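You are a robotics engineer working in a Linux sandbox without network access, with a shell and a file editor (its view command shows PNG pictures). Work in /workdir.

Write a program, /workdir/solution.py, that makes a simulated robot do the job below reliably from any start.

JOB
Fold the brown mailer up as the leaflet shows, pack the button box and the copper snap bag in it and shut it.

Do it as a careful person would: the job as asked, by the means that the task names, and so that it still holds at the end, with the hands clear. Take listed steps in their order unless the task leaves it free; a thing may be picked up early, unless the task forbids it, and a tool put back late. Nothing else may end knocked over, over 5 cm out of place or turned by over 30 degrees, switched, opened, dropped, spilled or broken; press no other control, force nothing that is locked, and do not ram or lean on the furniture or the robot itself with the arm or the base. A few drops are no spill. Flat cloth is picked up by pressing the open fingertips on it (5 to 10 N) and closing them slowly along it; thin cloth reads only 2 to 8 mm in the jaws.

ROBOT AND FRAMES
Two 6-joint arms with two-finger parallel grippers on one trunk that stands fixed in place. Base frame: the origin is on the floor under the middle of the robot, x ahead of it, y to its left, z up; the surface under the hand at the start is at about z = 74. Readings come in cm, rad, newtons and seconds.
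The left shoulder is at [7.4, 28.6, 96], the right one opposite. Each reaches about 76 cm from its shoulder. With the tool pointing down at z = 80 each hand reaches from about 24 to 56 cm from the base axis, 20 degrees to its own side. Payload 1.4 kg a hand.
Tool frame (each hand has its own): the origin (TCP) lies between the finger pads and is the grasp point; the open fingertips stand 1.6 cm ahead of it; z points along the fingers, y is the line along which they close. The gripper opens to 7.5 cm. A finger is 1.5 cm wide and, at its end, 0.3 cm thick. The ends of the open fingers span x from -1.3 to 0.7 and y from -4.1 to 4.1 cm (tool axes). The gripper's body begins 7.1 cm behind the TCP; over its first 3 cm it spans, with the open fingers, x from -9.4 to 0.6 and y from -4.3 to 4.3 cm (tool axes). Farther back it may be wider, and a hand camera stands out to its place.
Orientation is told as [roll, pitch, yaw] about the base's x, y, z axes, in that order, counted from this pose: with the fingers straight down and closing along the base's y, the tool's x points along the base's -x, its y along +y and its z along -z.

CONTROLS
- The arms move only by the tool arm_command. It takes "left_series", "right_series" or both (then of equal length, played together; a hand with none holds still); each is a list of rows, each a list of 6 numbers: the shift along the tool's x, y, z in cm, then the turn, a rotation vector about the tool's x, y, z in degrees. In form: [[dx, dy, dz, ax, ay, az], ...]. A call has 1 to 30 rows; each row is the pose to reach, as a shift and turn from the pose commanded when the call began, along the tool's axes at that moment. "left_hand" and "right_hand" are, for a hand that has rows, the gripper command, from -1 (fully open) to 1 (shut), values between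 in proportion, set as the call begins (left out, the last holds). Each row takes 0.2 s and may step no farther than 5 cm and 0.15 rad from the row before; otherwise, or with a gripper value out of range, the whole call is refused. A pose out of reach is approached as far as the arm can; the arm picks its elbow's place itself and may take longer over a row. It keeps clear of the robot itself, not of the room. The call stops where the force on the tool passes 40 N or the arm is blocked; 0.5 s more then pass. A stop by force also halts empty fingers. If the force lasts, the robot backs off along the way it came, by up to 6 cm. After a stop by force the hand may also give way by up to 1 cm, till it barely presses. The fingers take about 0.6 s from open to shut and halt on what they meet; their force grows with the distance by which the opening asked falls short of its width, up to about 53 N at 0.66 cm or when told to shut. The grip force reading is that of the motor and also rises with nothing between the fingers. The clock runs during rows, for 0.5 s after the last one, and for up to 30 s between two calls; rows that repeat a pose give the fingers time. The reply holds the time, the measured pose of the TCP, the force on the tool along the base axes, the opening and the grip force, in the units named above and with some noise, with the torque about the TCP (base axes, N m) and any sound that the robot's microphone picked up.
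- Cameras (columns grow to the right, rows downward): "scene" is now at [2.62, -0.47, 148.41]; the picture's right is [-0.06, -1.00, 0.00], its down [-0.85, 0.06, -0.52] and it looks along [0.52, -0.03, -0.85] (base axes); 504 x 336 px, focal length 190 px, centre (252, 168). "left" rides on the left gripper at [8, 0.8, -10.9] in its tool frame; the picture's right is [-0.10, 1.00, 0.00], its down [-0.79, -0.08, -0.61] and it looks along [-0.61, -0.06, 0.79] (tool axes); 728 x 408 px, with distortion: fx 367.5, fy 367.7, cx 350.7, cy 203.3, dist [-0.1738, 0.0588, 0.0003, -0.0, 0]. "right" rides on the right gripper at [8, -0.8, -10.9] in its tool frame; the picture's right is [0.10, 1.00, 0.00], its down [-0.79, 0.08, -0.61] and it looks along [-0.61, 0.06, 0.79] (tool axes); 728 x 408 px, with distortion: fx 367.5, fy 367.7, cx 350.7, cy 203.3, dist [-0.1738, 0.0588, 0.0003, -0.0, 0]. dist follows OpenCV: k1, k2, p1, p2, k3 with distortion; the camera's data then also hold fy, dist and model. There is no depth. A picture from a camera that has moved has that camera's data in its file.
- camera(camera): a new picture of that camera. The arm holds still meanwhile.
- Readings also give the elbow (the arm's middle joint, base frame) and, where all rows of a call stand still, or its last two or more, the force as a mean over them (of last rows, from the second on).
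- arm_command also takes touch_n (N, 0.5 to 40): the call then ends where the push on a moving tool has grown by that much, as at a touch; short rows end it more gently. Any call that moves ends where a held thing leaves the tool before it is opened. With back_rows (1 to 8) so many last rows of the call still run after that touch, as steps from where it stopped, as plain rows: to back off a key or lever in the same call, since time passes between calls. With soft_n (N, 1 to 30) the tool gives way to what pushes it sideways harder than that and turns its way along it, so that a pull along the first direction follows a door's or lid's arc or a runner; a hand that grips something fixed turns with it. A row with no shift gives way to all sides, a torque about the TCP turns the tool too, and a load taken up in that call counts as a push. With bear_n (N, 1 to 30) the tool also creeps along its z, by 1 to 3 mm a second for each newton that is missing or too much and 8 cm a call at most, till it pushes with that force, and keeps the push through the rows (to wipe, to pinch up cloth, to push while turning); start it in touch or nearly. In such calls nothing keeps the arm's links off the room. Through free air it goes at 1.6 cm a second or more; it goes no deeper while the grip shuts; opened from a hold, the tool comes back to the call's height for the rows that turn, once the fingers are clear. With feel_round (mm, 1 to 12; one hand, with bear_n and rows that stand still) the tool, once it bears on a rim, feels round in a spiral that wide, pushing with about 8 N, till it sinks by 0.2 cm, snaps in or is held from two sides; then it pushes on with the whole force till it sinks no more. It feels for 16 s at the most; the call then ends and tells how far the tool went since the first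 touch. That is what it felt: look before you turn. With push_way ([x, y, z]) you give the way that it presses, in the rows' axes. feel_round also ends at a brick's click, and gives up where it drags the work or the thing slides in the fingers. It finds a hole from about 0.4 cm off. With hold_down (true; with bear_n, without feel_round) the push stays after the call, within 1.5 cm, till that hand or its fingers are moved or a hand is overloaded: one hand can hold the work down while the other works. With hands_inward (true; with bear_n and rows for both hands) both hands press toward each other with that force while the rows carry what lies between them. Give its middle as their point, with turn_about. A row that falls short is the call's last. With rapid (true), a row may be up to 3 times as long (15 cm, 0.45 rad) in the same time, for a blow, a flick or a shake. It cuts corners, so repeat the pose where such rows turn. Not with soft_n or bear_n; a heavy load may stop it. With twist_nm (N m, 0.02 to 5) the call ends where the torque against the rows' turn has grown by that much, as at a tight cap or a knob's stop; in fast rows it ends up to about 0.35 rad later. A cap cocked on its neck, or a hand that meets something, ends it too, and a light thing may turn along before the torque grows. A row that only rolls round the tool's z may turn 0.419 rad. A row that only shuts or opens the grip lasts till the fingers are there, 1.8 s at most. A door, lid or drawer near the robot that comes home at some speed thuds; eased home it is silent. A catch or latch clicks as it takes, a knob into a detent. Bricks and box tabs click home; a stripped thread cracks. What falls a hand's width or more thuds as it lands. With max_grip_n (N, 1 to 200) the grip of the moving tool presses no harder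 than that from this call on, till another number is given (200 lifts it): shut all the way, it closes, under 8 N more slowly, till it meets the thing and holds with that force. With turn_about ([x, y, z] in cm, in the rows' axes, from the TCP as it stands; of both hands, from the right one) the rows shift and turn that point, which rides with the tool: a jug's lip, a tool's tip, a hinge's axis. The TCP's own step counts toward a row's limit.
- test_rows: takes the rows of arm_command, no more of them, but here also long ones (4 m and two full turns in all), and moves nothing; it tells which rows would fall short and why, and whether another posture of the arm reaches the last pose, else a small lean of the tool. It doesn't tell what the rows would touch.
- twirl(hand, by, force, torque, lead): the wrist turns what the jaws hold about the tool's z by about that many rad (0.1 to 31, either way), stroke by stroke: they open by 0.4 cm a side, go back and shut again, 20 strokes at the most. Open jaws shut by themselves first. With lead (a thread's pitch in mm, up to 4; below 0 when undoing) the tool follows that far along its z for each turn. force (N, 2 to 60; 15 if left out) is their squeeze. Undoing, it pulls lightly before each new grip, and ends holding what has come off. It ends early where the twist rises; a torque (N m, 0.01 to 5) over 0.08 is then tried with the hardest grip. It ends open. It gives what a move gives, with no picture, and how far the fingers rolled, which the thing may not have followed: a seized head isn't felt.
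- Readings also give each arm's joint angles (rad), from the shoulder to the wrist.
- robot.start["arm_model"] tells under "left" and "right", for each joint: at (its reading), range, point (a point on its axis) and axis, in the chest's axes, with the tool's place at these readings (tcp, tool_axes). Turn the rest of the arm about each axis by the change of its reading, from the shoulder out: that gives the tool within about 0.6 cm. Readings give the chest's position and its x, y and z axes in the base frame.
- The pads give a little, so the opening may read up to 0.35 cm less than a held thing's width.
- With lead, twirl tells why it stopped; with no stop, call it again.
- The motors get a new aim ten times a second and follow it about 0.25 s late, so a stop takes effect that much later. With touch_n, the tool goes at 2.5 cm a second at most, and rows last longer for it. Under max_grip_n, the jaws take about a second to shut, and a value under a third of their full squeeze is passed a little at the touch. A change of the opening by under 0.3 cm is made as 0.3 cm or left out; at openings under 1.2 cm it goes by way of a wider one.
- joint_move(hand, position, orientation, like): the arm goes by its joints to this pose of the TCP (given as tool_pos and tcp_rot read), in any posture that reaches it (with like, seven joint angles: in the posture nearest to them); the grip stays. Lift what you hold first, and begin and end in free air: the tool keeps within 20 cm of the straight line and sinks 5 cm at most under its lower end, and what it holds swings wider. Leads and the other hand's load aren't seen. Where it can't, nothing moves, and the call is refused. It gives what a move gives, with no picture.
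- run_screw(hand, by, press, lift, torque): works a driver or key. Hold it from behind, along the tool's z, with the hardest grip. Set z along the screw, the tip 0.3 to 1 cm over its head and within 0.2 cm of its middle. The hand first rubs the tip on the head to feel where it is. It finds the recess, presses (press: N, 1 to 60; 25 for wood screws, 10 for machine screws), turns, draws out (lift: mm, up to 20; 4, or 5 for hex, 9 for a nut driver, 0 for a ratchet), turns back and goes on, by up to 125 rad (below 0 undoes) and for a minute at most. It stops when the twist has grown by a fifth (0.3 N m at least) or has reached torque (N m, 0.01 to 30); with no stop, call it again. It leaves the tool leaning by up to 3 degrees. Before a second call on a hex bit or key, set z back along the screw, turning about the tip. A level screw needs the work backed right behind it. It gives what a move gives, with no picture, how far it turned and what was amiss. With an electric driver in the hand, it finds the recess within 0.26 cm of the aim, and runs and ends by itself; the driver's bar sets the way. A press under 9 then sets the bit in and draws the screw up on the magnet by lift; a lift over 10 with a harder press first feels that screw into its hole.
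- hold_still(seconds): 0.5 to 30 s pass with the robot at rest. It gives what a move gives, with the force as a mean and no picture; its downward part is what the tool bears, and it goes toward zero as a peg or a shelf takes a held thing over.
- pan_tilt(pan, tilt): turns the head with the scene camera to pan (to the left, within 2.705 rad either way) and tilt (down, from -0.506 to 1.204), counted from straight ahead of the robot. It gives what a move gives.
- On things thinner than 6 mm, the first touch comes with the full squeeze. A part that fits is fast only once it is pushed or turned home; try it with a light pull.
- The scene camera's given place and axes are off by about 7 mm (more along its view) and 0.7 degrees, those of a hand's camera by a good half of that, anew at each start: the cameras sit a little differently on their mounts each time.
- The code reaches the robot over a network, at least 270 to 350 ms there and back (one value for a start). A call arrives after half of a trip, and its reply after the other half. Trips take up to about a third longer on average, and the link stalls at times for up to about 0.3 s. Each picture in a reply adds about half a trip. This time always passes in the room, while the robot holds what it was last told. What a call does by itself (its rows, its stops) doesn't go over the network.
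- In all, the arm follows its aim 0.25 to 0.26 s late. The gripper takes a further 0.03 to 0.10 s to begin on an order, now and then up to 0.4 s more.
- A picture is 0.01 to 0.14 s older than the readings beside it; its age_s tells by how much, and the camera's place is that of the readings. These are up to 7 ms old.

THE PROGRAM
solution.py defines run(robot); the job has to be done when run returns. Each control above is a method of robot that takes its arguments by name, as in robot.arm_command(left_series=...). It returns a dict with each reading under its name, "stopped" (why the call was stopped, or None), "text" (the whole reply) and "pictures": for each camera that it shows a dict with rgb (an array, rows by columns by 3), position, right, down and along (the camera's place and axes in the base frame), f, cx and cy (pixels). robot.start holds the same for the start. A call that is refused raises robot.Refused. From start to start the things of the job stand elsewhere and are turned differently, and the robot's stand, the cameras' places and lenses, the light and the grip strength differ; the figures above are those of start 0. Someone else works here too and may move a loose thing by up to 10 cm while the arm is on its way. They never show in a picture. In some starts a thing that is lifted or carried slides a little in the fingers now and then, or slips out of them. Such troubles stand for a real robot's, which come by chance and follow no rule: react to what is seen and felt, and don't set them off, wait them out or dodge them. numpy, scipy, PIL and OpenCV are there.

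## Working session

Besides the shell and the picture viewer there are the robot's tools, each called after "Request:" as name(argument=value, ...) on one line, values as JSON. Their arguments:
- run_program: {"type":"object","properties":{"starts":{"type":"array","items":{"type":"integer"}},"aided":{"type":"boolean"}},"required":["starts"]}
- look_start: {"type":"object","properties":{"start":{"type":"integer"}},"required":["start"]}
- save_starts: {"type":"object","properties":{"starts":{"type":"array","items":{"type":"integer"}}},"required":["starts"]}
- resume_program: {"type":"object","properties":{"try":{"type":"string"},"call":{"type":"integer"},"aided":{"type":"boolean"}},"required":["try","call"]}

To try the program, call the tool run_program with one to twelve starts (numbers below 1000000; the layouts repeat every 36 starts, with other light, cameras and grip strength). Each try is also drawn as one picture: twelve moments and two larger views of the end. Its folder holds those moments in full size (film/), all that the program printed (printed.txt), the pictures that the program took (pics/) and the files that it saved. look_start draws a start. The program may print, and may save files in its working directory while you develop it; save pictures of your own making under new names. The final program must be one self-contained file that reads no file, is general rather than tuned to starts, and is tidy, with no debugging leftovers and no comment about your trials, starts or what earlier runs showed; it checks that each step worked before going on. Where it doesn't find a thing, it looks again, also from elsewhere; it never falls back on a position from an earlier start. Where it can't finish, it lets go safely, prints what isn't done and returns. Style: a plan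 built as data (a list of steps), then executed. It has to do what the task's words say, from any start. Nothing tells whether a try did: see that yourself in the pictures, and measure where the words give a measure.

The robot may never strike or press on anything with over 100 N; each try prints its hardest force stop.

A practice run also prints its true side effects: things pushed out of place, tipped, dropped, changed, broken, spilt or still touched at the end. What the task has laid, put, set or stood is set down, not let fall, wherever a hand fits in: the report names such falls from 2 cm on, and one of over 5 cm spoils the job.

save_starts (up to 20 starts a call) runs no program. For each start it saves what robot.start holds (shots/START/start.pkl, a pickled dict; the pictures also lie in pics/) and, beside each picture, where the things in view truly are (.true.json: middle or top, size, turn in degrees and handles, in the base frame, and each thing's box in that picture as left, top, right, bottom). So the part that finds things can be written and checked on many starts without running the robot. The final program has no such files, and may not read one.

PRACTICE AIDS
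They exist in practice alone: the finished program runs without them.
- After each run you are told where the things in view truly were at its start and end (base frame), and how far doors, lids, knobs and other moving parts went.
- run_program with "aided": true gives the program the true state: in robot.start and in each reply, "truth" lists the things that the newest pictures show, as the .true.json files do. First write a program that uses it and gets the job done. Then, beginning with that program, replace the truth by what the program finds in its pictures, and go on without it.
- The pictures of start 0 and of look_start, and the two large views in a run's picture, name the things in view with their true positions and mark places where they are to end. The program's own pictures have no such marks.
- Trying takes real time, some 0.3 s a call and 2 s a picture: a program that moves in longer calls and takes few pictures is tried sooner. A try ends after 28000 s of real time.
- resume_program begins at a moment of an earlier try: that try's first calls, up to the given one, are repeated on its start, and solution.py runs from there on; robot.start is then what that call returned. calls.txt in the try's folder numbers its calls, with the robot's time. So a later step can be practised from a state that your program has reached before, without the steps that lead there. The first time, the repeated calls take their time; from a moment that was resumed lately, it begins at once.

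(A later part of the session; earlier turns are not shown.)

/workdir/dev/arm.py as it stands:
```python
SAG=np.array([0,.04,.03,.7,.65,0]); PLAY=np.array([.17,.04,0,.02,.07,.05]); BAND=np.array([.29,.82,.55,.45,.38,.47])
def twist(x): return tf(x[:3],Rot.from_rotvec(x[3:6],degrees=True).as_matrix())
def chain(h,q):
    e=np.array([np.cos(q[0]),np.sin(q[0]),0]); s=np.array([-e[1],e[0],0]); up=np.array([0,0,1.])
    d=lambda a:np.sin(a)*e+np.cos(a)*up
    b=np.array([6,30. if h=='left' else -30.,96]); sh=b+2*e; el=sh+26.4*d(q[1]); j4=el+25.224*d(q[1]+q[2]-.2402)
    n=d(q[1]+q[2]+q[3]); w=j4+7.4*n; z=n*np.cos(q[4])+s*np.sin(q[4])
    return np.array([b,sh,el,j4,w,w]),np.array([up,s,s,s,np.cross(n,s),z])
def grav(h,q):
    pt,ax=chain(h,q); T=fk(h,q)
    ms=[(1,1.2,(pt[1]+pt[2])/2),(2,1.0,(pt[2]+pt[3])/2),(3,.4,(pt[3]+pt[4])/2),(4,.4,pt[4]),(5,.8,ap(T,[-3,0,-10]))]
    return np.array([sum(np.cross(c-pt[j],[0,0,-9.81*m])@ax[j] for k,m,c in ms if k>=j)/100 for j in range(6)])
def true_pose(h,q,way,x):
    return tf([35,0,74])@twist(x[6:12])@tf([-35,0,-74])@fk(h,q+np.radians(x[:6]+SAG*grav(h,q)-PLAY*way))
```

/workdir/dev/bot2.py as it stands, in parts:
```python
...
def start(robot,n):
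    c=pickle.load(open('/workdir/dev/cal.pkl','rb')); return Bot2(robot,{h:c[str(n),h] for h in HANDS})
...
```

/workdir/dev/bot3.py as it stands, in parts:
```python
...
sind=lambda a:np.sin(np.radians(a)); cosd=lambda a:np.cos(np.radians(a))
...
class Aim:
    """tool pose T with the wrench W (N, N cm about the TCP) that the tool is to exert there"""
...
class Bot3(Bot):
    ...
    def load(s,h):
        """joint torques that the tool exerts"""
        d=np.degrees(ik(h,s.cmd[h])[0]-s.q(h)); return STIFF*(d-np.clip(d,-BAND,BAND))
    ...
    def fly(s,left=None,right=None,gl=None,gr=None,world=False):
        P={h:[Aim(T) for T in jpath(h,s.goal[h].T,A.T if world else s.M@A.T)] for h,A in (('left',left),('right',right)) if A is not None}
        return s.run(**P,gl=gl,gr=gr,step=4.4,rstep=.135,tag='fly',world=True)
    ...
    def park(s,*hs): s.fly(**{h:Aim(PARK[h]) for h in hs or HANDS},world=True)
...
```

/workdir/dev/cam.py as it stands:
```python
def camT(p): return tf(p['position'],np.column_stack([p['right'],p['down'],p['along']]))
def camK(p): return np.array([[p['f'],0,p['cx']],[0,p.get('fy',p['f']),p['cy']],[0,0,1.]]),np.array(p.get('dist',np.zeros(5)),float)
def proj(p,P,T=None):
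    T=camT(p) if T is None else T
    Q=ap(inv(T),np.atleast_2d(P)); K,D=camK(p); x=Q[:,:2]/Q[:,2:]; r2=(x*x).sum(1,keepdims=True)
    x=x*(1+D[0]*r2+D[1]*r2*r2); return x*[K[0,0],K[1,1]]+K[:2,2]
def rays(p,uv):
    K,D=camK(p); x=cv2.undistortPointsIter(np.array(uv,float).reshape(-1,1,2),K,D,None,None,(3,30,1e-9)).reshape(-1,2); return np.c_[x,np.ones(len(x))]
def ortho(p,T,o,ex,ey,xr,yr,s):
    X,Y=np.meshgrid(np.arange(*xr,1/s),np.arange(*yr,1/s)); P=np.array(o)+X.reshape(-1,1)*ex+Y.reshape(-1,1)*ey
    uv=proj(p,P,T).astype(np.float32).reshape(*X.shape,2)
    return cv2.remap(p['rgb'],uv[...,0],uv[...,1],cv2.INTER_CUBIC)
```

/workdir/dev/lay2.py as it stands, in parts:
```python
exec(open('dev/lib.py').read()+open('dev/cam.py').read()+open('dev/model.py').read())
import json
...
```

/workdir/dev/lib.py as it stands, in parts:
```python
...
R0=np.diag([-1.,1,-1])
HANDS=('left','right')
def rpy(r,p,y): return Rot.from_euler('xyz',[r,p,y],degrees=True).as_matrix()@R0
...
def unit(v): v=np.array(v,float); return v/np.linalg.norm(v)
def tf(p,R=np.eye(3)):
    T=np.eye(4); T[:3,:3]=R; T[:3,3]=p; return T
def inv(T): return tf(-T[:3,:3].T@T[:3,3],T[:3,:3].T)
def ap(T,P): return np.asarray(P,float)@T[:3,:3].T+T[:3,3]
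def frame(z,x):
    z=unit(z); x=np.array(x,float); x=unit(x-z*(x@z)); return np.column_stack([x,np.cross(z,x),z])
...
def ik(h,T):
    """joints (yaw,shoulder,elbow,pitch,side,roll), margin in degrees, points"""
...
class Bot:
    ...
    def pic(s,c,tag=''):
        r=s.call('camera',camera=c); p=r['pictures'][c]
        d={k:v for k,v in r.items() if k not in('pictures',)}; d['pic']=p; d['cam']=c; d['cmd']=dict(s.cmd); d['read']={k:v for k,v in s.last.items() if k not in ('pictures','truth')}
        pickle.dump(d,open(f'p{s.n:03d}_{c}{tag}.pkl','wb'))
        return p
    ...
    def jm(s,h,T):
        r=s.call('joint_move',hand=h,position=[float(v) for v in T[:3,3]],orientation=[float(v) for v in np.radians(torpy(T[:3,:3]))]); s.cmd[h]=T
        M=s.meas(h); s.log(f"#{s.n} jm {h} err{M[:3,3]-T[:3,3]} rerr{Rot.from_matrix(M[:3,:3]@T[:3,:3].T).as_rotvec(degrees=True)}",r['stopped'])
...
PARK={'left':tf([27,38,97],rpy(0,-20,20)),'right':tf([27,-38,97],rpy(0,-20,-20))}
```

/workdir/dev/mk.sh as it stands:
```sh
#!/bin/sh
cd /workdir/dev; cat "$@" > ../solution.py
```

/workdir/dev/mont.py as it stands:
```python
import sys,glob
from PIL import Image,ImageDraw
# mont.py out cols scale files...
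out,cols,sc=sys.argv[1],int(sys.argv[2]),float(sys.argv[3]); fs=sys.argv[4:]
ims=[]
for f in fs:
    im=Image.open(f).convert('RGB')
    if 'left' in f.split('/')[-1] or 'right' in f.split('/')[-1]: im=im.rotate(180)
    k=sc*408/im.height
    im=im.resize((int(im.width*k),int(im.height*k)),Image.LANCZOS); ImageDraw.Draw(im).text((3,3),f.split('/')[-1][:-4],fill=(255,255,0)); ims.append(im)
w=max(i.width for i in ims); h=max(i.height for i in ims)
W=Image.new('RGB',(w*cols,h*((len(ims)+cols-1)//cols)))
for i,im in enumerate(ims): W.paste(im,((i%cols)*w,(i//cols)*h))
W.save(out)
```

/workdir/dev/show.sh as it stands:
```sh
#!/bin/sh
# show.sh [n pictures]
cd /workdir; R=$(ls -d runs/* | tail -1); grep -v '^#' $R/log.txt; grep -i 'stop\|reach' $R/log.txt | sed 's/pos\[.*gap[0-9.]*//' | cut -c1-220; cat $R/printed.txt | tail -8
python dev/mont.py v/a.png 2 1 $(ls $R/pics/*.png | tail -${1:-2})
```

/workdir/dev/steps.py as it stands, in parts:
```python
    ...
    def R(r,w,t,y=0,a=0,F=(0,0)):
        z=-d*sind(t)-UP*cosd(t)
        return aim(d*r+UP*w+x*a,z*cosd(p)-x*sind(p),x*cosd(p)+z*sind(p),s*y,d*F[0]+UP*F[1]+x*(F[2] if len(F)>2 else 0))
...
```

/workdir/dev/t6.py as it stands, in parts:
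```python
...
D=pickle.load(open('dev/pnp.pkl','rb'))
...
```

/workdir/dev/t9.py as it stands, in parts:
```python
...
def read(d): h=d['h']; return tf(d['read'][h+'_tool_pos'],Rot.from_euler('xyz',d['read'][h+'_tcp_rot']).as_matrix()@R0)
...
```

```bash
sh /workdir/dev/show.sh 3 | grep -v 'pinched\|outer \[' | cut -c1-230
```

```text
> turn 17
> turn 19
> top | front=86 back=66 tuck=27 fearR=-8 fearL=-8 | tip [14.86 -2.45  0.39] F [ 0.7  0.1 -9.7] gap 4.71 slid [-0.7 -1.7] 8.0
> free | front=86 back=66 tuck=27 fearR=-8 fearL=-8 | tip [15.28 -3.38  6.91] F [-0.1  0.1  0.1] gap 7.5 slid [-0.4 -1.8] 8.0
> top | front=86 back=66 tuck=27 innerR=36 fearR=-8 fearL=-8 | tip [15.88 -3.7   0.48] F [ -0.3   1.1 -10.8] gap 5.54 slid [0.1 0.1] -0.0
> free | front=86 back=66 tuck=27 innerR=14 fearR=-8 fearL=-8 | tip [15.2  -3.47  6.84] F [ 0.1  0.  -0. ] gap 7.5 slid [0.1 0.1] -0.0
> top | front=86 back=67 tuck=27 innerR=51 fearR=-8 fearL=-8 | tip [15.75 -3.69  0.49] F [ -0.1   0.9 -11.7] gap 5.41 slid [ 0.1 -0. ] -0.0
> free | front=86 back=67 tuck=27 innerR=23 fearR=-8 fearL=-8 | tip [15.09 -3.26  6.96] F [0.1 0.  0. ] gap 7.5 slid [ 0.1 -0. ] -0.0
> top | front=86 back=67 tuck=27 innerR=23 fearR=-8 topL=5 innerL=34 fearL=-8 | tip [-15.44  -3.86   0.28] F [ -0.2   1.9 -11.3] gap 5.98 slid [-0.1  0. ] -0.0
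> free | front=86 back=67 tuck=27 innerR=23 fearR=-8 innerL=12 fearL=-8 | tip [-15.2   -3.36   6.94] F [-0.   0.   0.1] gap 7.48 slid [-0.2  0. ] -0.0
> top | front=86 back=67 tuck=27 innerR=23 fearR=-8 innerL=49 fearL=-8 | tip [-15.8   -3.72   0.36] F [  0.3   1.4 -11.4] gap 5.48 slid [-0.1  0. ] -0.0
> free | front=86 back=67 tuck=27 innerR=23 fearR=-8 innerL=22 fearL=-8 | tip [-15.28  -3.31   7.08] F [-0.  0.  0.] gap 7.48 slid [-0.1  0. ] -0.0
> hold | front=86 back=67 tuck=27 innerR=23 fearR=-8 innerL=22 fearL=-8 | tip [-2.14 -1.15  0.49] F [ -0.1  -0.2 -11.6] gap 0.0 slid [-0.  -0.1] -0.0
> ear top | front=78 back=67 tuck=27 innerR=23 fearR=151 innerL=22 fearL=-8 | tip [ 5.71 -3.21  2.35] F [-0.5  0.1 -0.4] gap 0.0 slid [-0.  -0.1] -0.0
> ear off | front=77 back=67 tuck=27 innerR=23 fearR=89 innerL=22 fearL=-8 | tip [15.22 -1.82  5.03] F [ 0.1 -0.2  0.1] gap 0.0 slid [-0.  -0.1] -0.0
> ear top | front=77 back=72 tuck=27 innerR=23 bearR=141 fearR=89 wingR=2 innerL=22 fearL=-8 | tip [6.8  3.98 2.34] F [-4.3  2.  -2.6] gap 0.0 slid [-0.1  0. ] 1.0
> ear off | front=77 back=73 tuck=27 innerR=23 bearR=83 fearR=89 wingR=2 innerL=22 fearL=-8 | tip [15.07  1.89  4.93] F [ 0.4 -0.8  0.3] gap 0.0 slid [-0.1  0.1] 1.0
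> end | front=77 back=73 tuck=27 innerR=23 bearR=83 fearR=89 wingR=2 innerL=22 fearL=-8 | tip [ 36.15 -20.18  21.45] F [-0.1 -0.2  0.2] gap 0.0 slid [0. 0.] 0.0
> hold | front=77 back=73 tuck=26 innerR=23 bearR=83 fearR=89 wingR=2 innerL=22 fearL=-8 | tip [ 2.11 -1.12  0.64] F [ -0.4   0.3 -12.4] gap 0.0 slid [0. 0.] 0.0
> ear top | front=77 back=73 tuck=26 innerR=23 bearR=83 fearR=89 innerL=22 fearL=-8 | tip [-16.13  -6.53   6.84] F [0. 0. 0.] gap 0.0 slid [0. 0.] 0.0
> ear off | front=76 back=73 tuck=26 innerR=23 bearR=83 fearR=89 innerL=22 fearL=-8 | tip [-14.95  -2.35   4.73] F [-1.1 -1.2 -0.2] gap 0.0 slid [0. 0.] 0.0
> ear top | front=76 back=72 tuck=26 innerR=23 bearR=83 fearR=89 innerL=22 bearL=138 fearL=-8 | tip [-6.55  3.42  2.08] F [ 3.7  1.2 -2.8] gap 0.0 slid [ 0.1 -0. ] -1.0
> ear off | front=76 back=72 tuck=26 innerR=23 bearR=83 fearR=89 innerL=22 bearL=80 fearL=-8 | tip [-15.01   1.67   4.78] F [-0.4 -0.5  0. ] gap 0.0 slid [ 0.1 -0. ] -1.0
> back up | front=76 back=77 lid=-2 tuck=26 innerR=23 bearR=83 fearR=89 innerL=22 bearL=80 fearL=-8 wingL=15 | tip [-16.8    7.68  11.61] F [-1.3 -0.3  0.8] gap 0.0 slid [ 0.1 -0. ] -1.0
> front up | front=76 back=77 lid=-2 tuck=26 innerR=23 bearR=83 fearR=89 innerL=22 bearL=80 fearL=-8 wingL=15 | tip [-9.6  -9.28  6.1 ] F [0. 0. 0.] gap 0.0 slid [ 0.1 -0. ] -1.0
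call 81
> o84 | front=75 back=77 lid=-2 tuck=26 innerR=23 bearR=83 fearR=89 outerL=10 innerL=23 bearL=80 fearL=-8 wingL=15 | tip [-7.12 -0.82 11.16] F [0. 0. 0.] gap 0.0 slid [ 0.1 -0. ] -1.0
> back | front=75 back=77 lid=-2 tuck=26 innerR=23 bearR=83 fearR=89 outerL=10 innerL=22 bearL=80 fearL=-8 wingL=15 | tip [-18.09  -0.87   4.65] F [-4.8 -2.3  2.6] gap 0.0 slid [0. 0.] -1.0
> o91 | front=69 back=76 lid=-2 tuck=26 innerR=23 bearR=83 fearR=89 outerL=76 innerL=25 bearL=85 fearL=-14 wingL=15 | tip [-6.08 -0.61 11.27] F [ 2.8  1.3 -1.7] gap 6.49 slid [ 0.1 -0. ] -1.0
> level | front=62 back=76 lid=-2 tuck=26 innerR=23 bearR=83 fearR=89 outerL=90 innerL=25 bearL=91 fearL=-11 wingL=15 | tip [-2.71 -0.61  8.92] F [  2.7   3.7 -10.3] gap 6.49 slid [ 0.1 -0. ] -1.0
> 35 down | front=66 back=76 lid=-2 tuck=21 innerR=23 bearR=83 fearR=89 outerL=90 innerL=36 bearL=91 fearL=-11 wingL=15 | tip [-6.6  -1.04  3.44] F [ 1.2 -0.3 -0.5] gap 6.51 slid [ 0.1 -0. ] -1.0
> backed | front=66 back=76 lid=-2 tuck=21 innerR=23 bearR=83 fearR=89 outerL=90 innerL=35 bearL=91 fearL=-11 wingL=15 | tip [-7.64 -1.12  3.57] F [ 2.7  0.  -1.7] gap 5.26 slid [ 0.1 -0. ] -1.0
> 60 down | front=67 back=76 lid=-2 tuck=21 innerR=23 bearR=83 fearR=89 outerL=90 innerL=47 bearL=91 fearL=-11 wingL=15 | tip [-10.25  -1.4    2.51] F [ 4.   2.  -7.9] gap 3.81 slid [ 0.1 -0. ] -1.0
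> shut | front=67 back=76 lid=-2 tuck=21 innerR=23 bearR=83 fearR=89 outerL=51 innerL=47 bearL=91 fearL=-11 wingL=15 | tip [-11.5   -1.5    3.72] F [  6.1   3.8 -10.1] gap 1.63 slid [ 0.1 -0. ] -1.0
[]
> opened | front=67 back=76 lid=-2 tuck=21 innerR=23 bearR=83 fearR=89 outerL=51 innerL=47 bearL=91 fearL=-11 wingL=15 | tip [-10.11  -1.48   3.55] F [ 5.2  3.7 -8.8] gap 3.08 slid [ 0.1 -0. ] -1.0
> end | front=67 back=75 lid=-2 tuck=21 innerR=23 bearR=83 fearR=89 outerL=50 innerL=25 bearL=91 fearL=-11 wingL=15 | tip [-40.11  -7.47  21.53] F [-0.  -0.3  0.1] gap 3.04 slid [0. 0.] 0.0
#69 t343.4 fly l   left hand out of reach, approached as far as the arm can: row 22 (row 22: the arm would meet the robot's body; short by 0.5 cm and 0.017 rad)
#70 t344.5  l   left hand out of reach, approached as far as the arm can: row 1 (row 1: the arm would meet the robot's body; short by 2.4 cm and 0.052 rad)
#71 t345.7  l   left hand out of reach, approached as far as the arm can: row 1 (row 1: the arm would meet the robot's body; short by 1.5 cm and 0.017 rad)
#81 t383.9  l   left hand out of reach, approached as far as the arm can: row 14 (row 14: the arm would meet the robot's body; short by 2.2 cm and 0.0 rad)
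```

View /workdir/v/a.png

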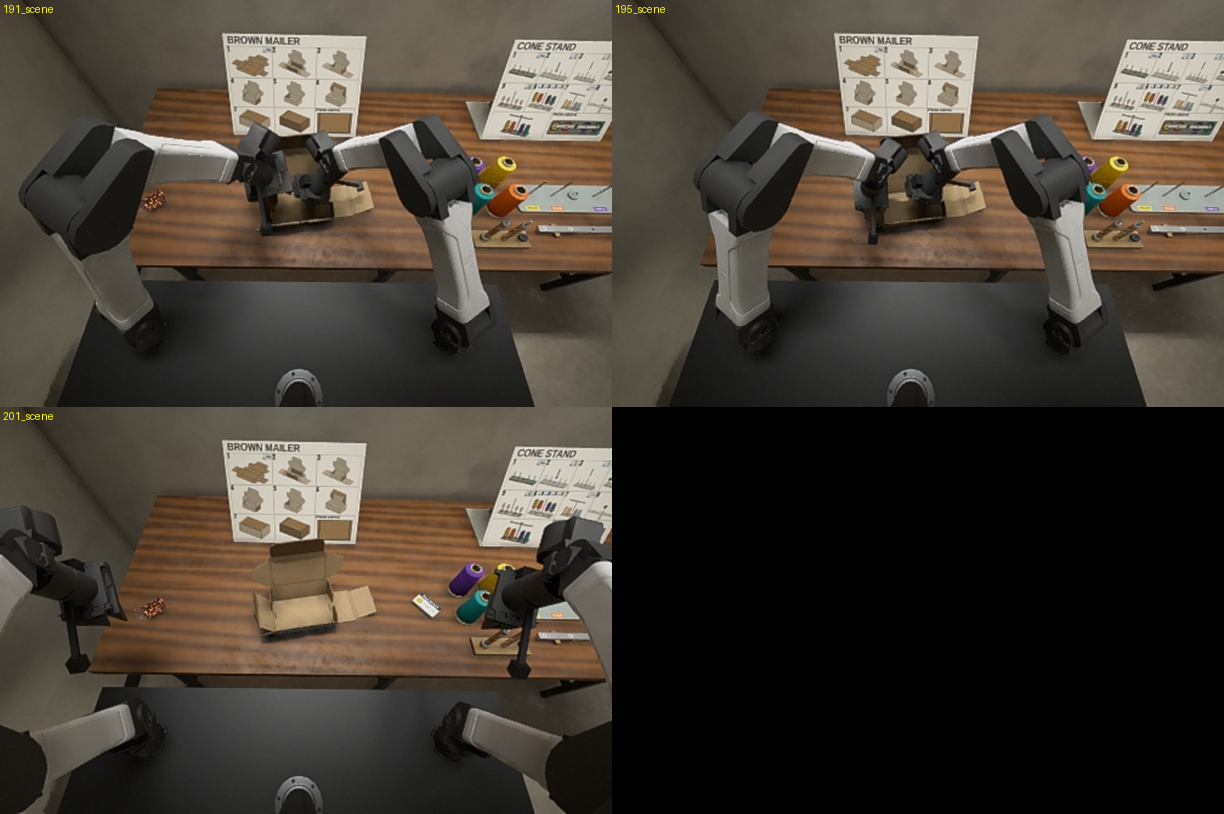

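```bash
cd /workdir; grep -n 'turn 19' -A22 runs/042_start31/log.txt | cut -c1-210; cat > dev/e10.py <<'EOF'
def run(robot):
    b=Bot(robot); b.jm('left',PARK['left']); b.jm('right',tf([40,-20,88],rpy(0,0,0))); h='right'; T0=b.cmd[h]; rng=np.random.default_rng(0); out=[]
    while len(out)<220:
        az=rng.uniform(0,130); t=rng.uniform(0,62); z=np.array([sind(t)*cosd(az),sind(t)*sind(az),-cosd(t)])
        r=rng.uniform(110,300); R=frame(z,[cosd(r),sind(r),0]); y=rng.uniform(-32,0); zz=rng.uniform(73,88)
        Ts=[tf([x,y,zz],R) for x in np.arange(41,12,-1.)]
        if ik(h,Ts[0])[1].min()<3: continue
        rows=[[float(v) for v in (*D[:3,3],*Rot.from_matrix(D[:3,:3]).as_rotvec(degrees=True))] for D in [inv(T0)@T for T in Ts]]
        t=robot.test_rows(right_series=rows)['text']; out.append((Ts,t))
    pickle.dump(out,open('/workdir/dev/self.pkl','wb')) if os.access('/workdir/dev',os.W_OK) else None
    pickle.dump(out,open('self.pkl','wb'))
EOF
cd dev; sed -i 's#    pickle.dump(out,open(./workdir/dev/self.pkl.*##' e10.py; sh mk.sh lib.py model.py arm.py bot3.py e10.py
```

```text
10:> turn 19
11-#10 t183.2 fly r pos[34.67 -0.92 85.67] err[ 0.08 -0.12  0.16] rerr[ 0.16 -0.14 -0.55] F[-6.7 -6.8  0.1] gap3.01 
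12-#11 t186.3 fly r pos[36.36  2.41 85.26] err[ 0.11 -0.12  0.33] rerr[ 0.3  -0.13 -0.71] F[-4.  -6.  -1.2] gap3.01 
13-#12 t188.1  r pos[36.37  2.56 79.15] err[0.33 0.18 0.67] rerr[ 0.57 -0.38 -0.37] F[0.3 0.1 1.5] gap3.01 
14-#13 t189.8  r pos[36.34  2.48 78.96] err[0.3  0.1  0.48] rerr[ 0.53 -0.51 -0.37] F[ 1.2 -0.2  2.1] gap0.22 
15-#14 t194.8  r pos[37.97  4.21 79.17] err[0.   0.24 0.54] rerr[ 0.42 -0.44  0.69] F[-3.2 -3.8  0.7] gap0.22 
16-#15 t196.4  r pos[37.97  4.19 79.16] err[0.   0.22 0.53] rerr[ 0.42 -0.44  0.69] F[-1.9 -2.3  0.7] gap3.01 
17-#16 t198.0  r pos[37.91  4.01 86.52] err[-0.28 -0.09 -0.98] rerr[-1.06  0.76  0.32] F[ 1.3  0.8 -1.1] gap3.01 
18-#18 t203.8 fly l pos[26.75 38.5  97.28] err[ 0.12 -0.01  0.12] rerr[ 0.22 -0.44  0.03] F[-0.6 -0.2 -0.6] gap0.0 
19-#18 t203.8 fly r pos[ 27.21 -38.06  96.88] err[ 0.08  0.08 -0.04] rerr[-0.11  0.63  0.58] F[2.7 0.  2.1] gap3.01 
20-#20 t208.4 fly r pos[ 39.86 -18.55  78.4 ] err[-0.22 -0.44  0.34] rerr[-0.5   0.19  0.15] F[-6.1 -1.8  0.8] gap7.02 
21-#21 t210.9  r pos[ 39.63 -18.7   75.47] err[2.05 1.86 4.21] rerr[ 5.6  -2.86 -1.  ] F[-1.  -0.4 20.9] gap7.02 
22-#22 t212.3  r pos[ 39.62 -18.38  75.48] err[1.5  1.25 3.95] rerr[ 4.73 -1.54 -0.23] F[-3.1 -2.4 19.6] gap6.18 
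23-> pinched | front=86 back=75 tuck=28 fearR=-8 fearL=-8 | tip [15.44 -3.71  0.27] F [  1.2   0.4 -18.1] gap 6.18 slid [0.1 0. ] 0.0
24-   outer [21.61 -3.72  0.03] 9.5
25-#23 t215.3  r pos[ 40.54 -15.64  76.67] err[ 0.77 -0.44  4.52] rerr[-1.8  -0.97  2.61] F[ 0.7  0.8 15.4] gap4.71  the right forearm leant on something, up to 11 N: 
26-> top | front=86 back=66 tuck=27 fearR=-8 fearL=-8 | tip [14.86 -2.45  0.39] F [ 0.7  0.1 -9.7] gap 4.71 slid [-0.7 -1.7] 8.0
27-#24 t217.0  r pos[ 40.3  -17.44  77.93] err[ 0.12  0.19 -0.47] rerr[-0.35 -0.48  0.25] F[ 4.4  3.3 -0.7] gap7.48 
28-#25 t219.6  r pos[ 39.89 -18.79  82.81] err[-0.12  0.07 -0.35] rerr[-0.71  0.76  0.01] F[ 3.5  1.9 -0.8] gap7.5 
29-> free | front=86 back=66 tuck=27 fearR=-8 fearL=-8 | tip [15.28 -3.38  6.91] F [-0.1  0.1  0.1] gap 7.5 slid [-0.4 -1.8] 8.0
30-#26 t221.1 fly r pos[ 40.82 -18.64  78.26] err[0.41 0.17 0.54] rerr[-0.41 -0.76 -0.16] F[-0.1  0.2  1.5] gap7.0 
31-#27 t223.6  r pos[ 40.66 -18.93  75.44] err[1.88 1.82 4.36] rerr[ 4.95 -2.62 -0.38] F[ 2.1  1.3 22.9] gap7.0 
32-#28 t225.2  r pos[ 40.55 -18.35  75.47] err[1.69 1.03 4.2 ] rerr[ 4.2  -2.25 -0.23] F[ 3.2 -1.9 21. ] gap5.98 
```

Request:
run_program(starts=[31], aided=true)

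```text
start 31: the program ran to its end; ended at 94 s after 222 calls; force stops 0; side effects: none; picture: runs/043_start31/film.png
truly, at the start (base frame, cm): brown mailer middle [46.1, 10.5, 74.1], turned 17.0 degrees; button box middle [44.4, -37.6, 74.9], turned -140.0 degrees; brown mailer inside top [46.0, 10.9, 74.3], turned 17.0 degrees; copper snap bag middle [41.7, 44.8, 74.9], turned 41.0 degrees; knurled mast rod middle [31.5, -51.0, 81.0], turned -90.0 degrees; plain mast rod middle [31.5, -56.5, 81.0], turned -90.0 degrees; teal thread cone middle [41.5, -49.2, 79.6], turned 120.0 degrees; peg block middle [31.5, -56.0, 75.2], turned -90.0 degrees; brown mailer left lid wing middle [31.8, 23.1, 74.1], turned to 0.0 degrees (shut 90.0, open 0.0); orange thread cone middle [41.5, -58.5, 79.6], turned -20.0 degrees; brown mailer left back ear middle [33.5, 15.0, 74.1], turned to 0.0 degrees (shut 90.0, open 0.0); black thumb nut middle [31.5, -61.5, 76.1], turned -90.0 degrees; brown mailer lid middle [41.3, 26.0, 74.1], turned to -0.0 degrees (shut 90.0, open 0.0); brown mailer tuck flap middle [39.1, 33.3, 74.1], turned to -0.0 degrees (shut 90.0, open 0.0); purple thread cone middle [51.0, -49.2, 79.6], turned 50.0 degrees; brown mailer back wall middle [43.7, 18.3, 74.1], turned to -0.0 degrees (shut 90.0, open 0.0)
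truly, at the end (base frame, cm): brown mailer middle [46.1, 10.5, 74.1], turned 17.0 degrees; button box middle [44.4, -37.6, 74.9], turned -140.0 degrees; brown mailer inside top [46.0, 10.9, 74.3], turned 17.0 degrees; copper snap bag middle [41.7, 44.8, 74.9], turned 41.0 degrees; brown mailer left front ear middle [38.2, -0.4, 74.1], turned to -0.0 degrees (shut 90.0, open 0.0); brown mailer tuck flap middle [39.1, 33.3, 74.1], turned to -0.0 degrees (shut 90.0, open 0.0); brown mailer left lid wing middle [31.8, 23.1, 74.1], turned to 0.0 degrees (shut 90.0, open 0.0); brown mailer front wall middle [48.5, 2.7, 74.1], turned to 0.0 degrees (shut 90.0, open 0.0); brown mailer lid middle [41.3, 26.0, 74.1], turned to -0.0 degrees (shut 90.0, open 0.0); teal thread cone middle [41.5, -49.2, 79.6], turned 120.0 degrees; brown mailer left wall top middle [31.5, 6.0, 74.1], turned to -0.0 degrees (shut 90.0, open 0.0); brown mailer left outer wall middle [34.7, 7.0, 74.1], turned to -0.0 degrees (shut 90.0, open 0.0); brown mailer left inner wall middle [28.3, 5.0, 74.1], turned to -0.0 degrees (shut 90.0, open 0.0); purple thread cone middle [51.0, -49.2, 79.6], turned 50.0 degrees; brown mailer left back ear middle [33.5, 15.0, 74.1], turned to 0.0 degrees (shut 90.0, open 0.0); brown mailer right lid wing middle [50.8, 28.9, 74.1], turned to 0.0 degrees (shut 90.0, open 0.0)
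truly, parts that move: brown mailer left lid wing turns from 90 (shut) to 0 (open) degrees: 0 at the start, 0 to 0 on the way, 0 at the end; brown mailer left back ear turns from 90 (shut) to 0 (open) degrees: 0 at the start, 0 to 0 on the way, 0 at the end; brown mailer lid turns from 90 (shut) to 0 (open) degrees: -0 at the start, -0 to -0 on the way, -0 at the end; brown mailer tuck flap turns from 90 (shut) to 0 (open) degrees: -0 at the start, -0 to -0 on the way, -0 at the end; brown mailer back wall turns from 90 (shut) to 0 (open) degrees: -0 at the start, -0 to -0 on the way, -0 at the end; brown mailer left front ear turns from 90 (shut) to 0 (open) degrees: -0 at the start, -0 to -0 on the way, -0 at the end; brown mailer front wall turns from 90 (shut) to 0 (open) degrees: 0 at the start, 0 to 0 on the way, 0 at the end; brown mailer left wall top turns from 90 (shut) to 0 (open) degrees: -0 at the start, -0 to -0 on the way, -0 at the end
```

```bash
cd /workdir; cp runs/043_start31/self.pkl dev/; cat > dev/t12.py <<'EOF'
exec(open('dev/lib.py').read()+open('dev/arm.py').read())
import re
D=pickle.load(open('dev/self.pkl','rb')); rows=[]
for Ts,t in D:
    m=re.search(r'row (\d+)',t)
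    if not m: continue
    k=int(m.group(1))-1; why=t[m.start():m.start()+70].replace('\n',' ')
    T=Ts[k]; q,mg,P=ik('right',T)
    rows.append((k,'body' in why,mg.min(),T,q,P,why))
from collections import Counter
print(Counter(re.sub(r'[\d.]+','#',r[6])[:60] for r in rows))
B=[r for r in rows if r[1] and r[0]>0]
print(len(B))
for r in sorted(B,key=lambda r:r[4][2])[::4]:
    T=r[3]; print('tcp',T[:3,3].round(0),'cam',ap(T,[8,-.8,-10.9]).round(0),'w',r[5][3].round(0),'j4',r[5][2].round(0),'q',np.degrees(r[4]).round(0))
EOF
python dev/t12.py
```

```text
Counter({'row #, #, #, #, #, #, #, # (row #: the arm would meet the ro': 38, 'row #, #, #, #, #, #, #, #, #, #, #, #, #, #, #, #, #': 29, 'row #, #, #, #, #, #, #, #, # (row #: the arm would meet the': 22, 'row #, #, #, #, #, #, # (row #: the arm would meet the robot': 20, 'row #, #, #, #, #, #, #, #, #, # (row #: the arm would meet': 19, 'row #, #, #, #, #, #, #, #, #, #, # (row #: the arm would ': 16, 'row #, #, #, #, #, #, #, #, #, #, #, # (row #: the arm wo': 15, "row #, #, #, #, #, # (row #: the arm would meet the robot's ": 14, 'row #, #, #, #, #, #, #, #, #, #, #, #, #, #, # (row #': 9, 'row #, #, #, #, #, #, #, #, #, #, #, #, # (row #: the ar': 8, 'row #, #, #, #, #, #, #, #, #, #, #, #, #, # (row #: th': 6, 'row #, #, #, #, #, #, #, #, #, #, #, #, #, #, #, # (ro': 5, "row #, #, #, #, # (row #: the arm would meet the robot's bod": 5, "row # (row #: the arm would meet the robot's body; short by ": 2, 'row #, #, #, #, #, #, #, #, #, #, #, # (row #: joint # at': 2, "row #, # (row #: the arm would meet the robot's body; short ": 2, "row #, #, #, # (row #: the arm would meet the robot's body; ": 2, 'row #, #, #, #, #, #, #, #, #, # (row #: joint # at its end': 1, 'row #, #, #, #, #, #, #, #, #, #, #, #, #, #, #, #, #,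 #, #': 1, "row #, #, # (row #: the arm would meet the robot's body; sho": 1, 'row #, #, #, #, #, #, #, #, #, #, # (row #: joint # at its': 1})
12
tcp [17. -5. 80.] cam [ 9. -7. 90.] w [21. -7. 97.] j4 [ 20.  -8. 104.] q [ 57.  14. 135.  23.   3.  58.]
tcp [17. -9. 86.] cam [ 10. -14.  96.] w [ 22. -17. 100.] j4 [ 21. -18. 107.] q [ 39.  -7. 148.  22.  25.  48.]
tcp [ 15. -18.  88.] cam [  6. -21.  97.] w [ 17. -20. 105.] j4 [ 16. -21. 112.] q [ 42. -31. 150.  48.   1.  35.]
```

```bash
cd /workdir; sed -i 's/m.start()+70\]/m.start()+200]/' dev/t12.py; sed -i '/^print(Counter/d' dev/t12.py; sed -i 's/\[::4\]/[::5]/' dev/t12.py; python dev/t12.py
```

```text
206
tcp [21. -1. 82.] cam [20. -9. 93.] w [22.  3. 99.] j4 [ 22.   3. 106.] q [ 64.  30. 104.  45.   0. -12.]
tcp [23. -2. 77.] cam [ 22. -13.  86.] w [22. -2. 94.] j4 [ 21.  -3. 101.] q [ 61.  25. 126.  14.   0. -22.]
tcp [ 24. -13.  74.] cam [ 17. -16.  85.] w [ 28. -11.  91.] j4 [ 28. -11.  98.] q [ 41.  29. 130.  21.   0.  19.]
tcp [ 21. -11.  82.] cam [ 16. -19.  92.] w [21. -8. 99.] j4 [ 21.  -8. 106.] q [ 56.  10. 132.  33.  -6.  -2.]
tcp [19. -7. 84.] cam [ 13. -15.  93.] w [ 22.  -9. 101.] j4 [ 21. -10. 108.] q [ 53.   5. 134.  29.   7.  19.]
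tcp [18. -6. 83.] cam [ 12. -13.  93.] w [ 24. -11.  98.] j4 [ 23. -12. 106.] q [ 47.   8. 136.  23.  21.  30.]
tcp [17. -5. 80.] cam [ 14. -15.  88.] w [ 28. -14.  90.] j4 [ 27. -15.  97.] q [ 37.  28. 138.   7.  49.  26.]
tcp [ 18. -12.  85.] cam [11. -9. 96.] w [ 22. -15. 101.] j4 [ 22. -15. 109.] q [ 43.  -2. 139.  42.   3.  76.]
tcp [ 23. -24.  75.] cam [ 18. -32.  84.] w [ 30. -30.  90.] j4 [ 31. -30.  97.] q [ -0.  27. 140.  24.  28. -23.]
tcp [ 18. -13.  84.] cam [ 13. -21.  94.] w [ 24. -16. 100.] j4 [ 24. -17. 107.] q [ 37.   0. 141.  33.  19.  12.]
tcp [20. -2. 84.] cam [ 25. -14.  87.] w [ 21. -10. 100.] j4 [ 19. -13. 106.] q [ 52.   1. 143.   8.  32. -54.]
tcp [ 21. -19.  80.] cam [ 19. -27.  91.] w [ 23. -15.  97.] j4 [ 23. -15. 105.] q [ 41.   5. 144.  31.   1. -26.]
tcp [31. -1. 79.] cam [18. -5. 82.] w [25. -8. 94.] j4 [ 21. -12.  99.] q [ 50.  20. 144. -31. -10.  42.]
tcp [ 24. -11.  83.] cam [ 15. -19.  89.] w [14. -7. 96.] j4 [ 13.  -9. 103.] q [ 72.   7. 145.  10. -42.  -2.]
tcp [ 20. -31.  85.] cam [ 15. -28.  97.] w [ 22. -40. 100.] j4 [ 22. -40. 107.] q [-33.  -7. 146.  48.  15.  28.]
tcp [ 20. -18.  86.] cam [ 17. -26.  96.] w [ 16. -14. 103.] j4 [ 15. -16. 110.] q [ 57. -16. 147.  38. -10. -28.]
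tcp [ 19. -26.  84.] cam [ 13. -32.  95.] w [ 23. -23. 101.] j4 [ 23. -24. 109.] q [ 21. -13. 148.  44.   1. -16.]
tcp [ 25. -26.  74.] cam [ 18. -31.  84.] w [ 27. -24.  91.] j4 [ 27. -24.  98.] q [ 16.  19. 149.   8.   1. -19.]
tcp [ 13. -15.  87.] cam [ 13. -27.  93.] w [ 20. -20. 102.] j4 [ 20. -20. 109.] q [ 35. -16. 149.  42.  37. -25.]
tcp [ 20. -21.  87.] cam [ 19. -29.  98.] w [ 15. -17. 103.] j4 [ 15. -18. 110.] q [ 55. -22. 149.  43. -12. -41.]
tcp [ 18. -25.  84.] cam [ 11. -33.  92.] w [ 23. -33.  99.] j4 [ 24. -33. 106.] q [ -9.  -7. 150.  45.  32. -28.]
tcp [ 20. -23.  81.] cam [ 12. -26.  91.] w [ 24. -23.  98.] j4 [ 23. -23. 105.] q [ 22.  -4. 151.  29.   4.   7.]
tcp [ 20. -17.  87.] cam [ 18. -28.  96.] w [ 16. -17. 104.] j4 [ 14. -19. 111.] q [ 53. -28. 152.  36.  -3. -37.]
tcp [ 20. -28.  85.] cam [ 24. -38.  93.] w [ 20. -29. 102.] j4 [ 21. -29. 109.] q [   5.  -21.  152.   54.   16. -105.]
tcp [20. -9. 81.] cam [13. -9. 93.] w [ 23. -18.  95.] j4 [ 22. -19. 102.] q [ 34.   4. 153.   9.  20.  78.]
tcp [ 21. -31.  84.] cam [ 22. -39.  95.] w [ 21. -27. 101.] j4 [ 21. -27. 108.] q [ 13. -19. 153.  45.   0. -80.]
tcp [ 19. -27.  79.] cam [ 11. -29.  90.] w [ 24. -28.  95.] j4 [ 24. -28. 103.] q [  7.   1. 154.  26.   5.   4.]
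tcp [ 29. -12.  74.] cam [ 18. -19.  79.] w [ 26. -18.  90.] j4 [ 22. -20.  96.] q [ 31.  23. 155. -32.   9.  13.]
tcp [ 21. -23.  79.] cam [ 18. -16.  91.] w [ 23. -28.  95.] j4 [ 23. -28. 103.] q [  7.  -0. 156.  26.   4.  75.]
tcp [ 21. -22.  79.] cam [ 12. -27.  87.] w [ 22. -36.  89.] j4 [ 23. -36.  96.] q [-19.  22. 157.  10.  48.   4.]
tcp [ 21. -21.  83.] cam [ 13. -16.  93.] w [ 20. -25. 100.] j4 [ 19. -26. 107.] q [ 19. -22. 157.  33.  -3.  72.]
tcp [ 21. -21.  79.] cam [ 15. -30.  87.] w [ 23. -24.  96.] j4 [ 21. -24. 103.] q [ 20.  -4. 158.  14.  16. -20.]
tcp [ 24. -27.  84.] cam [ 12. -29.  91.] w [ 20. -38.  97.] j4 [ 19. -38. 104.] q [-31. -10. 159.  22.  43.   3.]
tcp [ 20. -29.  88.] cam [  9. -36.  93.] w [ 15. -31. 104.] j4 [ 12. -31. 111.] q [ -7. -55. 160.  46.  17. -33.]
tcp [ 20. -10.  78.] cam [ 12. -12.  89.] w [ 23. -21.  91.] j4 [ 20. -22.  98.] q [ 28.  13. 161. -13.  25.  68.]
tcp [ 31. -18.  82.] cam [ 19. -24.  84.] w [ 20. -16.  95.] j4 [ 17. -19. 101.] q [ 45.   0. 163. -25. -32.  -3.]
tcp [ 16. -12.  82.] cam [  8. -19.  90.] w [ 20. -21.  96.] j4 [ 18. -23. 103.] q [ 32.  -9. 163.   5.  28.  34.]
tcp [ 29. -18.  83.] cam [ 18. -26.  85.] w [ 22. -23.  98.] j4 [ 18. -25. 103.] q [ 23. -15. 165. -13.   9.  -6.]
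tcp [ 31. -20.  76.] cam [ 18. -18.  80.] w [ 24. -25.  91.] j4 [ 20. -26.  97.] q [ 16.  17. 166. -41.  -0.  41.]
tcp [ 31. -10.  82.] cam [ 18. -11.  85.] w [ 23. -21.  93.] j4 [ 18. -24.  97.] q [ 28.  12. 168. -53.   5.  62.]
tcp [ 23. -27.  85.] cam [ 12. -23.  92.] w [ 16. -33.  99.] j4 [ 12. -32. 106.] q [-19. -46. 169.  26.  18.  42.]
tcp [ 30. -18.  79.] cam [ 18. -15.  85.] w [ 21. -27.  91.] j4 [ 16. -28.  96.] q [ 11.  17. 176. -58.   9.  73.]
```

```bash
cd /workdir/dev; cat > e10.py <<'EOF'
def run(robot):
    b=Bot3(robot,31); b.park()
    b.fly(left=Aim(tf([40,12,93],frame([0,-.6,-.8],[0,.8,-.6]))),right=Aim(tf([38,-22,88],rpy(0,0,14))),gl=-1,gr=-1,world=True); b.pic('left')
    b.fly(right=Aim(tf([42,-17,88],rpy(0,0,104))),gr=1,world=True); b.pic('left')
    b.fly(right=Aim(tf([42,-10,88],frame([0,.77,-.64],[-1,0,0]))),world=True); b.pic('left'); b.pic('scene')
EOF
sh mk.sh lib.py model.py arm.py bot3.py e10.py
```

```text
(no output)
```

Request:
run_program(starts=[31])

```text
start 31: the program ran to its end; ended at 21 s after 8 calls; force stops 0; side effects: none; picture: runs/044_start31/film.png
truly, at the start (base frame, cm): brown mailer middle [46.1, 10.5, 74.1], turned 17.0 degrees; button box middle [44.4, -37.6, 74.9], turned -140.0 degrees; brown mailer inside top [46.0, 10.9, 74.3], turned 17.0 degrees; copper snap bag middle [41.7, 44.8, 74.9], turned 41.0 degrees; knurled mast rod middle [31.5, -51.0, 81.0], turned -90.0 degrees; plain mast rod middle [31.5, -56.5, 81.0], turned -90.0 degrees; teal thread cone middle [41.5, -49.2, 79.6], turned 120.0 degrees; peg block middle [31.5, -56.0, 75.2], turned -90.0 degrees; brown mailer left lid wing middle [31.8, 23.1, 74.1], turned to 0.0 degrees (shut 90.0, open 0.0);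 orange thread cone middle [41.5, -58.5, 79.6], turned -20.0 degrees; brown mailer left back ear middle [33.5, 15.0, 74.1], turned to 0.0 degrees (shut 90.0, open 0.0); black thumb nut middle [31.5, -61.5, 76.1], turned -90.0 degrees; brown mailer lid middle [41.3, 26.0, 74.1], turned to -0.0 degrees (shut 90.0, open 0.0); brown mailer tuck flap middle [39.1, 33.3, 74.1], turned to -0.0 degrees (shut 90.0, open 0.0); purple thread cone middle [51.0, -49.2, 79.6], turned 50.0 degrees; brown mailer back wall middle [43.7, 18.3, 74.1], turned to -0.0 degrees (shut 90.0, open 0.0)
truly, at the end (base frame, cm): brown mailer middle [46.1, 10.5, 74.1], turned 17.0 degrees; button box middle [44.4, -37.6, 74.9], turned -140.0 degrees; brown mailer inside top [46.0, 10.9, 74.3], turned 17.0 degrees; copper snap bag middle [41.7, 44.8, 74.9], turned 41.0 degrees; brown mailer left front ear middle [38.2, -0.4, 74.1], turned to -0.0 degrees (shut 90.0, open 0.0); brown mailer front wall middle [48.5, 2.7, 74.1], turned to 0.0 degrees (shut 90.0, open 0.0); brown mailer left back ear middle [33.5, 15.0, 74.1], turned to 0.0 degrees (shut 90.0, open 0.0); brown mailer left outer wall middle [34.7, 7.0, 74.1], turned to -0.0 degrees (shut 90.0, open 0.0); brown mailer back wall middle [43.7, 18.3, 74.1], turned to -0.0 degrees (shut 90.0, open 0.0); brown mailer left wall top middle [31.5, 6.0, 74.1], turned to -0.0 degrees (shut 90.0, open 0.0); brown mailer left inner wall middle [28.3, 5.0, 74.1], turned to -0.0 degrees (shut 90.0, open 0.0); brown mailer left lid wing middle [31.8, 23.1, 74.1], turned to 0.0 degrees (shut 90.0, open 0.0); brown mailer lid middle [41.3, 26.0, 74.1], turned to -0.0 degrees (shut 90.0, open 0.0); brown mailer right back ear middle [54.0, 21.3,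 74.1], turned to 0.0 degrees (shut 90.0, open 0.0); brown mailer right outer wall middle [57.5, 14.0, 74.1], turned to -0.0 degrees (shut 90.0, open 0.0); brown mailer right front ear middle [58.7, 5.9, 74.1], turned to -0.0 degrees (shut 90.0, open 0.0)
truly, parts that move: brown mailer left lid wing turns from 90 (shut) to 0 (open) degrees: 0 at the start, 0 to 0 on the way, 0 at the end; brown mailer left back ear turns from 90 (shut) to 0 (open) degrees: 0 at the start, 0 to 0 on the way, 0 at the end; brown mailer lid turns from 90 (shut) to 0 (open) degrees: -0 at the start, -0 to -0 on the way, -0 at the end; brown mailer tuck flap turns from 90 (shut) to 0 (open) degrees: -0 at the start, -0 to -0 on the way, -0 at the end; brown mailer back wall turns from 90 (shut) to 0 (open) degrees: -0 at the start, -0 to -0 on the way, -0 at the end; brown mailer right lid wing turns from 90 (shut) to 0 (open) degrees: 0 at the start, 0 to 0 on the way, 0 at the end; brown mailer left outer wall turns from 90 (shut) to 0 (open) degrees: -0 at the start, -0 to -0 on the way, -0 at the end; brown mailer left wall top turns from 90 (shut) to 0 (open) degrees: -0 at the start, -0 to -0 on the way, -0 at the end
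```

```bash
cd /workdir; cat > dev/shape.py <<'EOF'
def rod(a,c,r,n=4):
    a,c=np.array(a,float),np.array(c,float); z=unit(c-a); R=frame(z,np.eye(3)[np.abs(z).argmin()]); k=np.linspace(0,2*np.pi,12,endpoint=False)
    ring=r*(np.outer(np.cos(k),R[:,0])+np.outer(np.sin(k),R[:,1]))
    return np.vstack([a+(c-a)*t+ring for t in np.linspace(0,1,n)])
def shape(h,T,gap):
    q=ik(h,T)[0]; pt,ax=chain(h,q); sy=.8 if h=='left' else -.8; f=[]
    for s in (1,-1):
        for d in np.linspace(0,8.7,12):
            for x in np.linspace(.65,-.65-min(d,8.7),2+int(d)):
                f+=[(x,s*gap/2,1.6-d),(x,s*min(gap/2+.2+.3*d,4.3),1.6-d)]
    body=[(x,y,z) for x in np.linspace(-9.4,.6,6) for y in np.linspace(-4.3,4.3,5) for z in (-7.1,-10.1)]
    return {'finger':ap(T,f),'body':ap(T,body),'motor':ap(T,rod([-4.4,0,-10],[-4.4,0,-19.5],3)),
     'camera':ap(T,np.vstack([rod([0,sy,-10.9],[7,sy,-11.5],.8),rod([8,sy,-10.9],[9.6,sy,-13],2.6,2)])),
     'wrist':rod(pt[4]-4*ax[4]*-1,pt[4]-9.5*ax[4]*-1,3) if False else rod(pt[4]-4*ax[4],pt[4]-9.5*ax[4],3),
     'j4':rod(pt[3]-3.5*ax[3],pt[3]+3.5*ax[3],3.2,3),'fore':rod(pt[3],pt[2],3,8)}
EOF
cat > dev/t13.py <<'EOF'
exec(''.join(open('dev/'+f).read() for f in ('lib.py','model.py','cam.py','arm.py','shape.py')))
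import glob
cal=pickle.load(open('dev/cal.pkl','rb')); R=sorted(glob.glob('runs/*'))[-1]; ims=[]
for f in sorted(glob.glob(R+'/p*left.pkl')):
    d=pickle.load(open(f,'rb')); r=d['read']; p=d['pic']
    M={h:tf(r[h+'_tool_pos'],Rot.from_euler('xyz',r[h+'_tcp_rot']).as_matrix()@R0) for h in HANDS}
    Tt={h:true_pose(h,ik(h,M[h])[0],np.zeros(6),cal['31',h]) for h in HANDS}
    C=Tt['left']@inv(M['left'])@camT(p); im=cv2.resize((255*(p['rgb']/255.)**.55).astype(np.uint8),None,fx=2,fy=2,interpolation=cv2.INTER_CUBIC)
    for (n,P),c in zip(shape('right',Tt['right'],r['right_finger_gap']).items(),[(255,0,0),(0,255,0),(0,0,255),(255,255,0),(255,0,255),(0,255,255),(255,128,0)]):
        for u in proj(p,P,C)*2+.5: cv2.circle(im,tuple(u.round().astype(int)),1,c,-1)
    ims.append(im[::-1,::-1][:,400:1100])
cv2.imwrite('v/a.png',np.hstack(ims)[...,::-1])
EOF
python dev/t13.py
```

```text
(no output)
```

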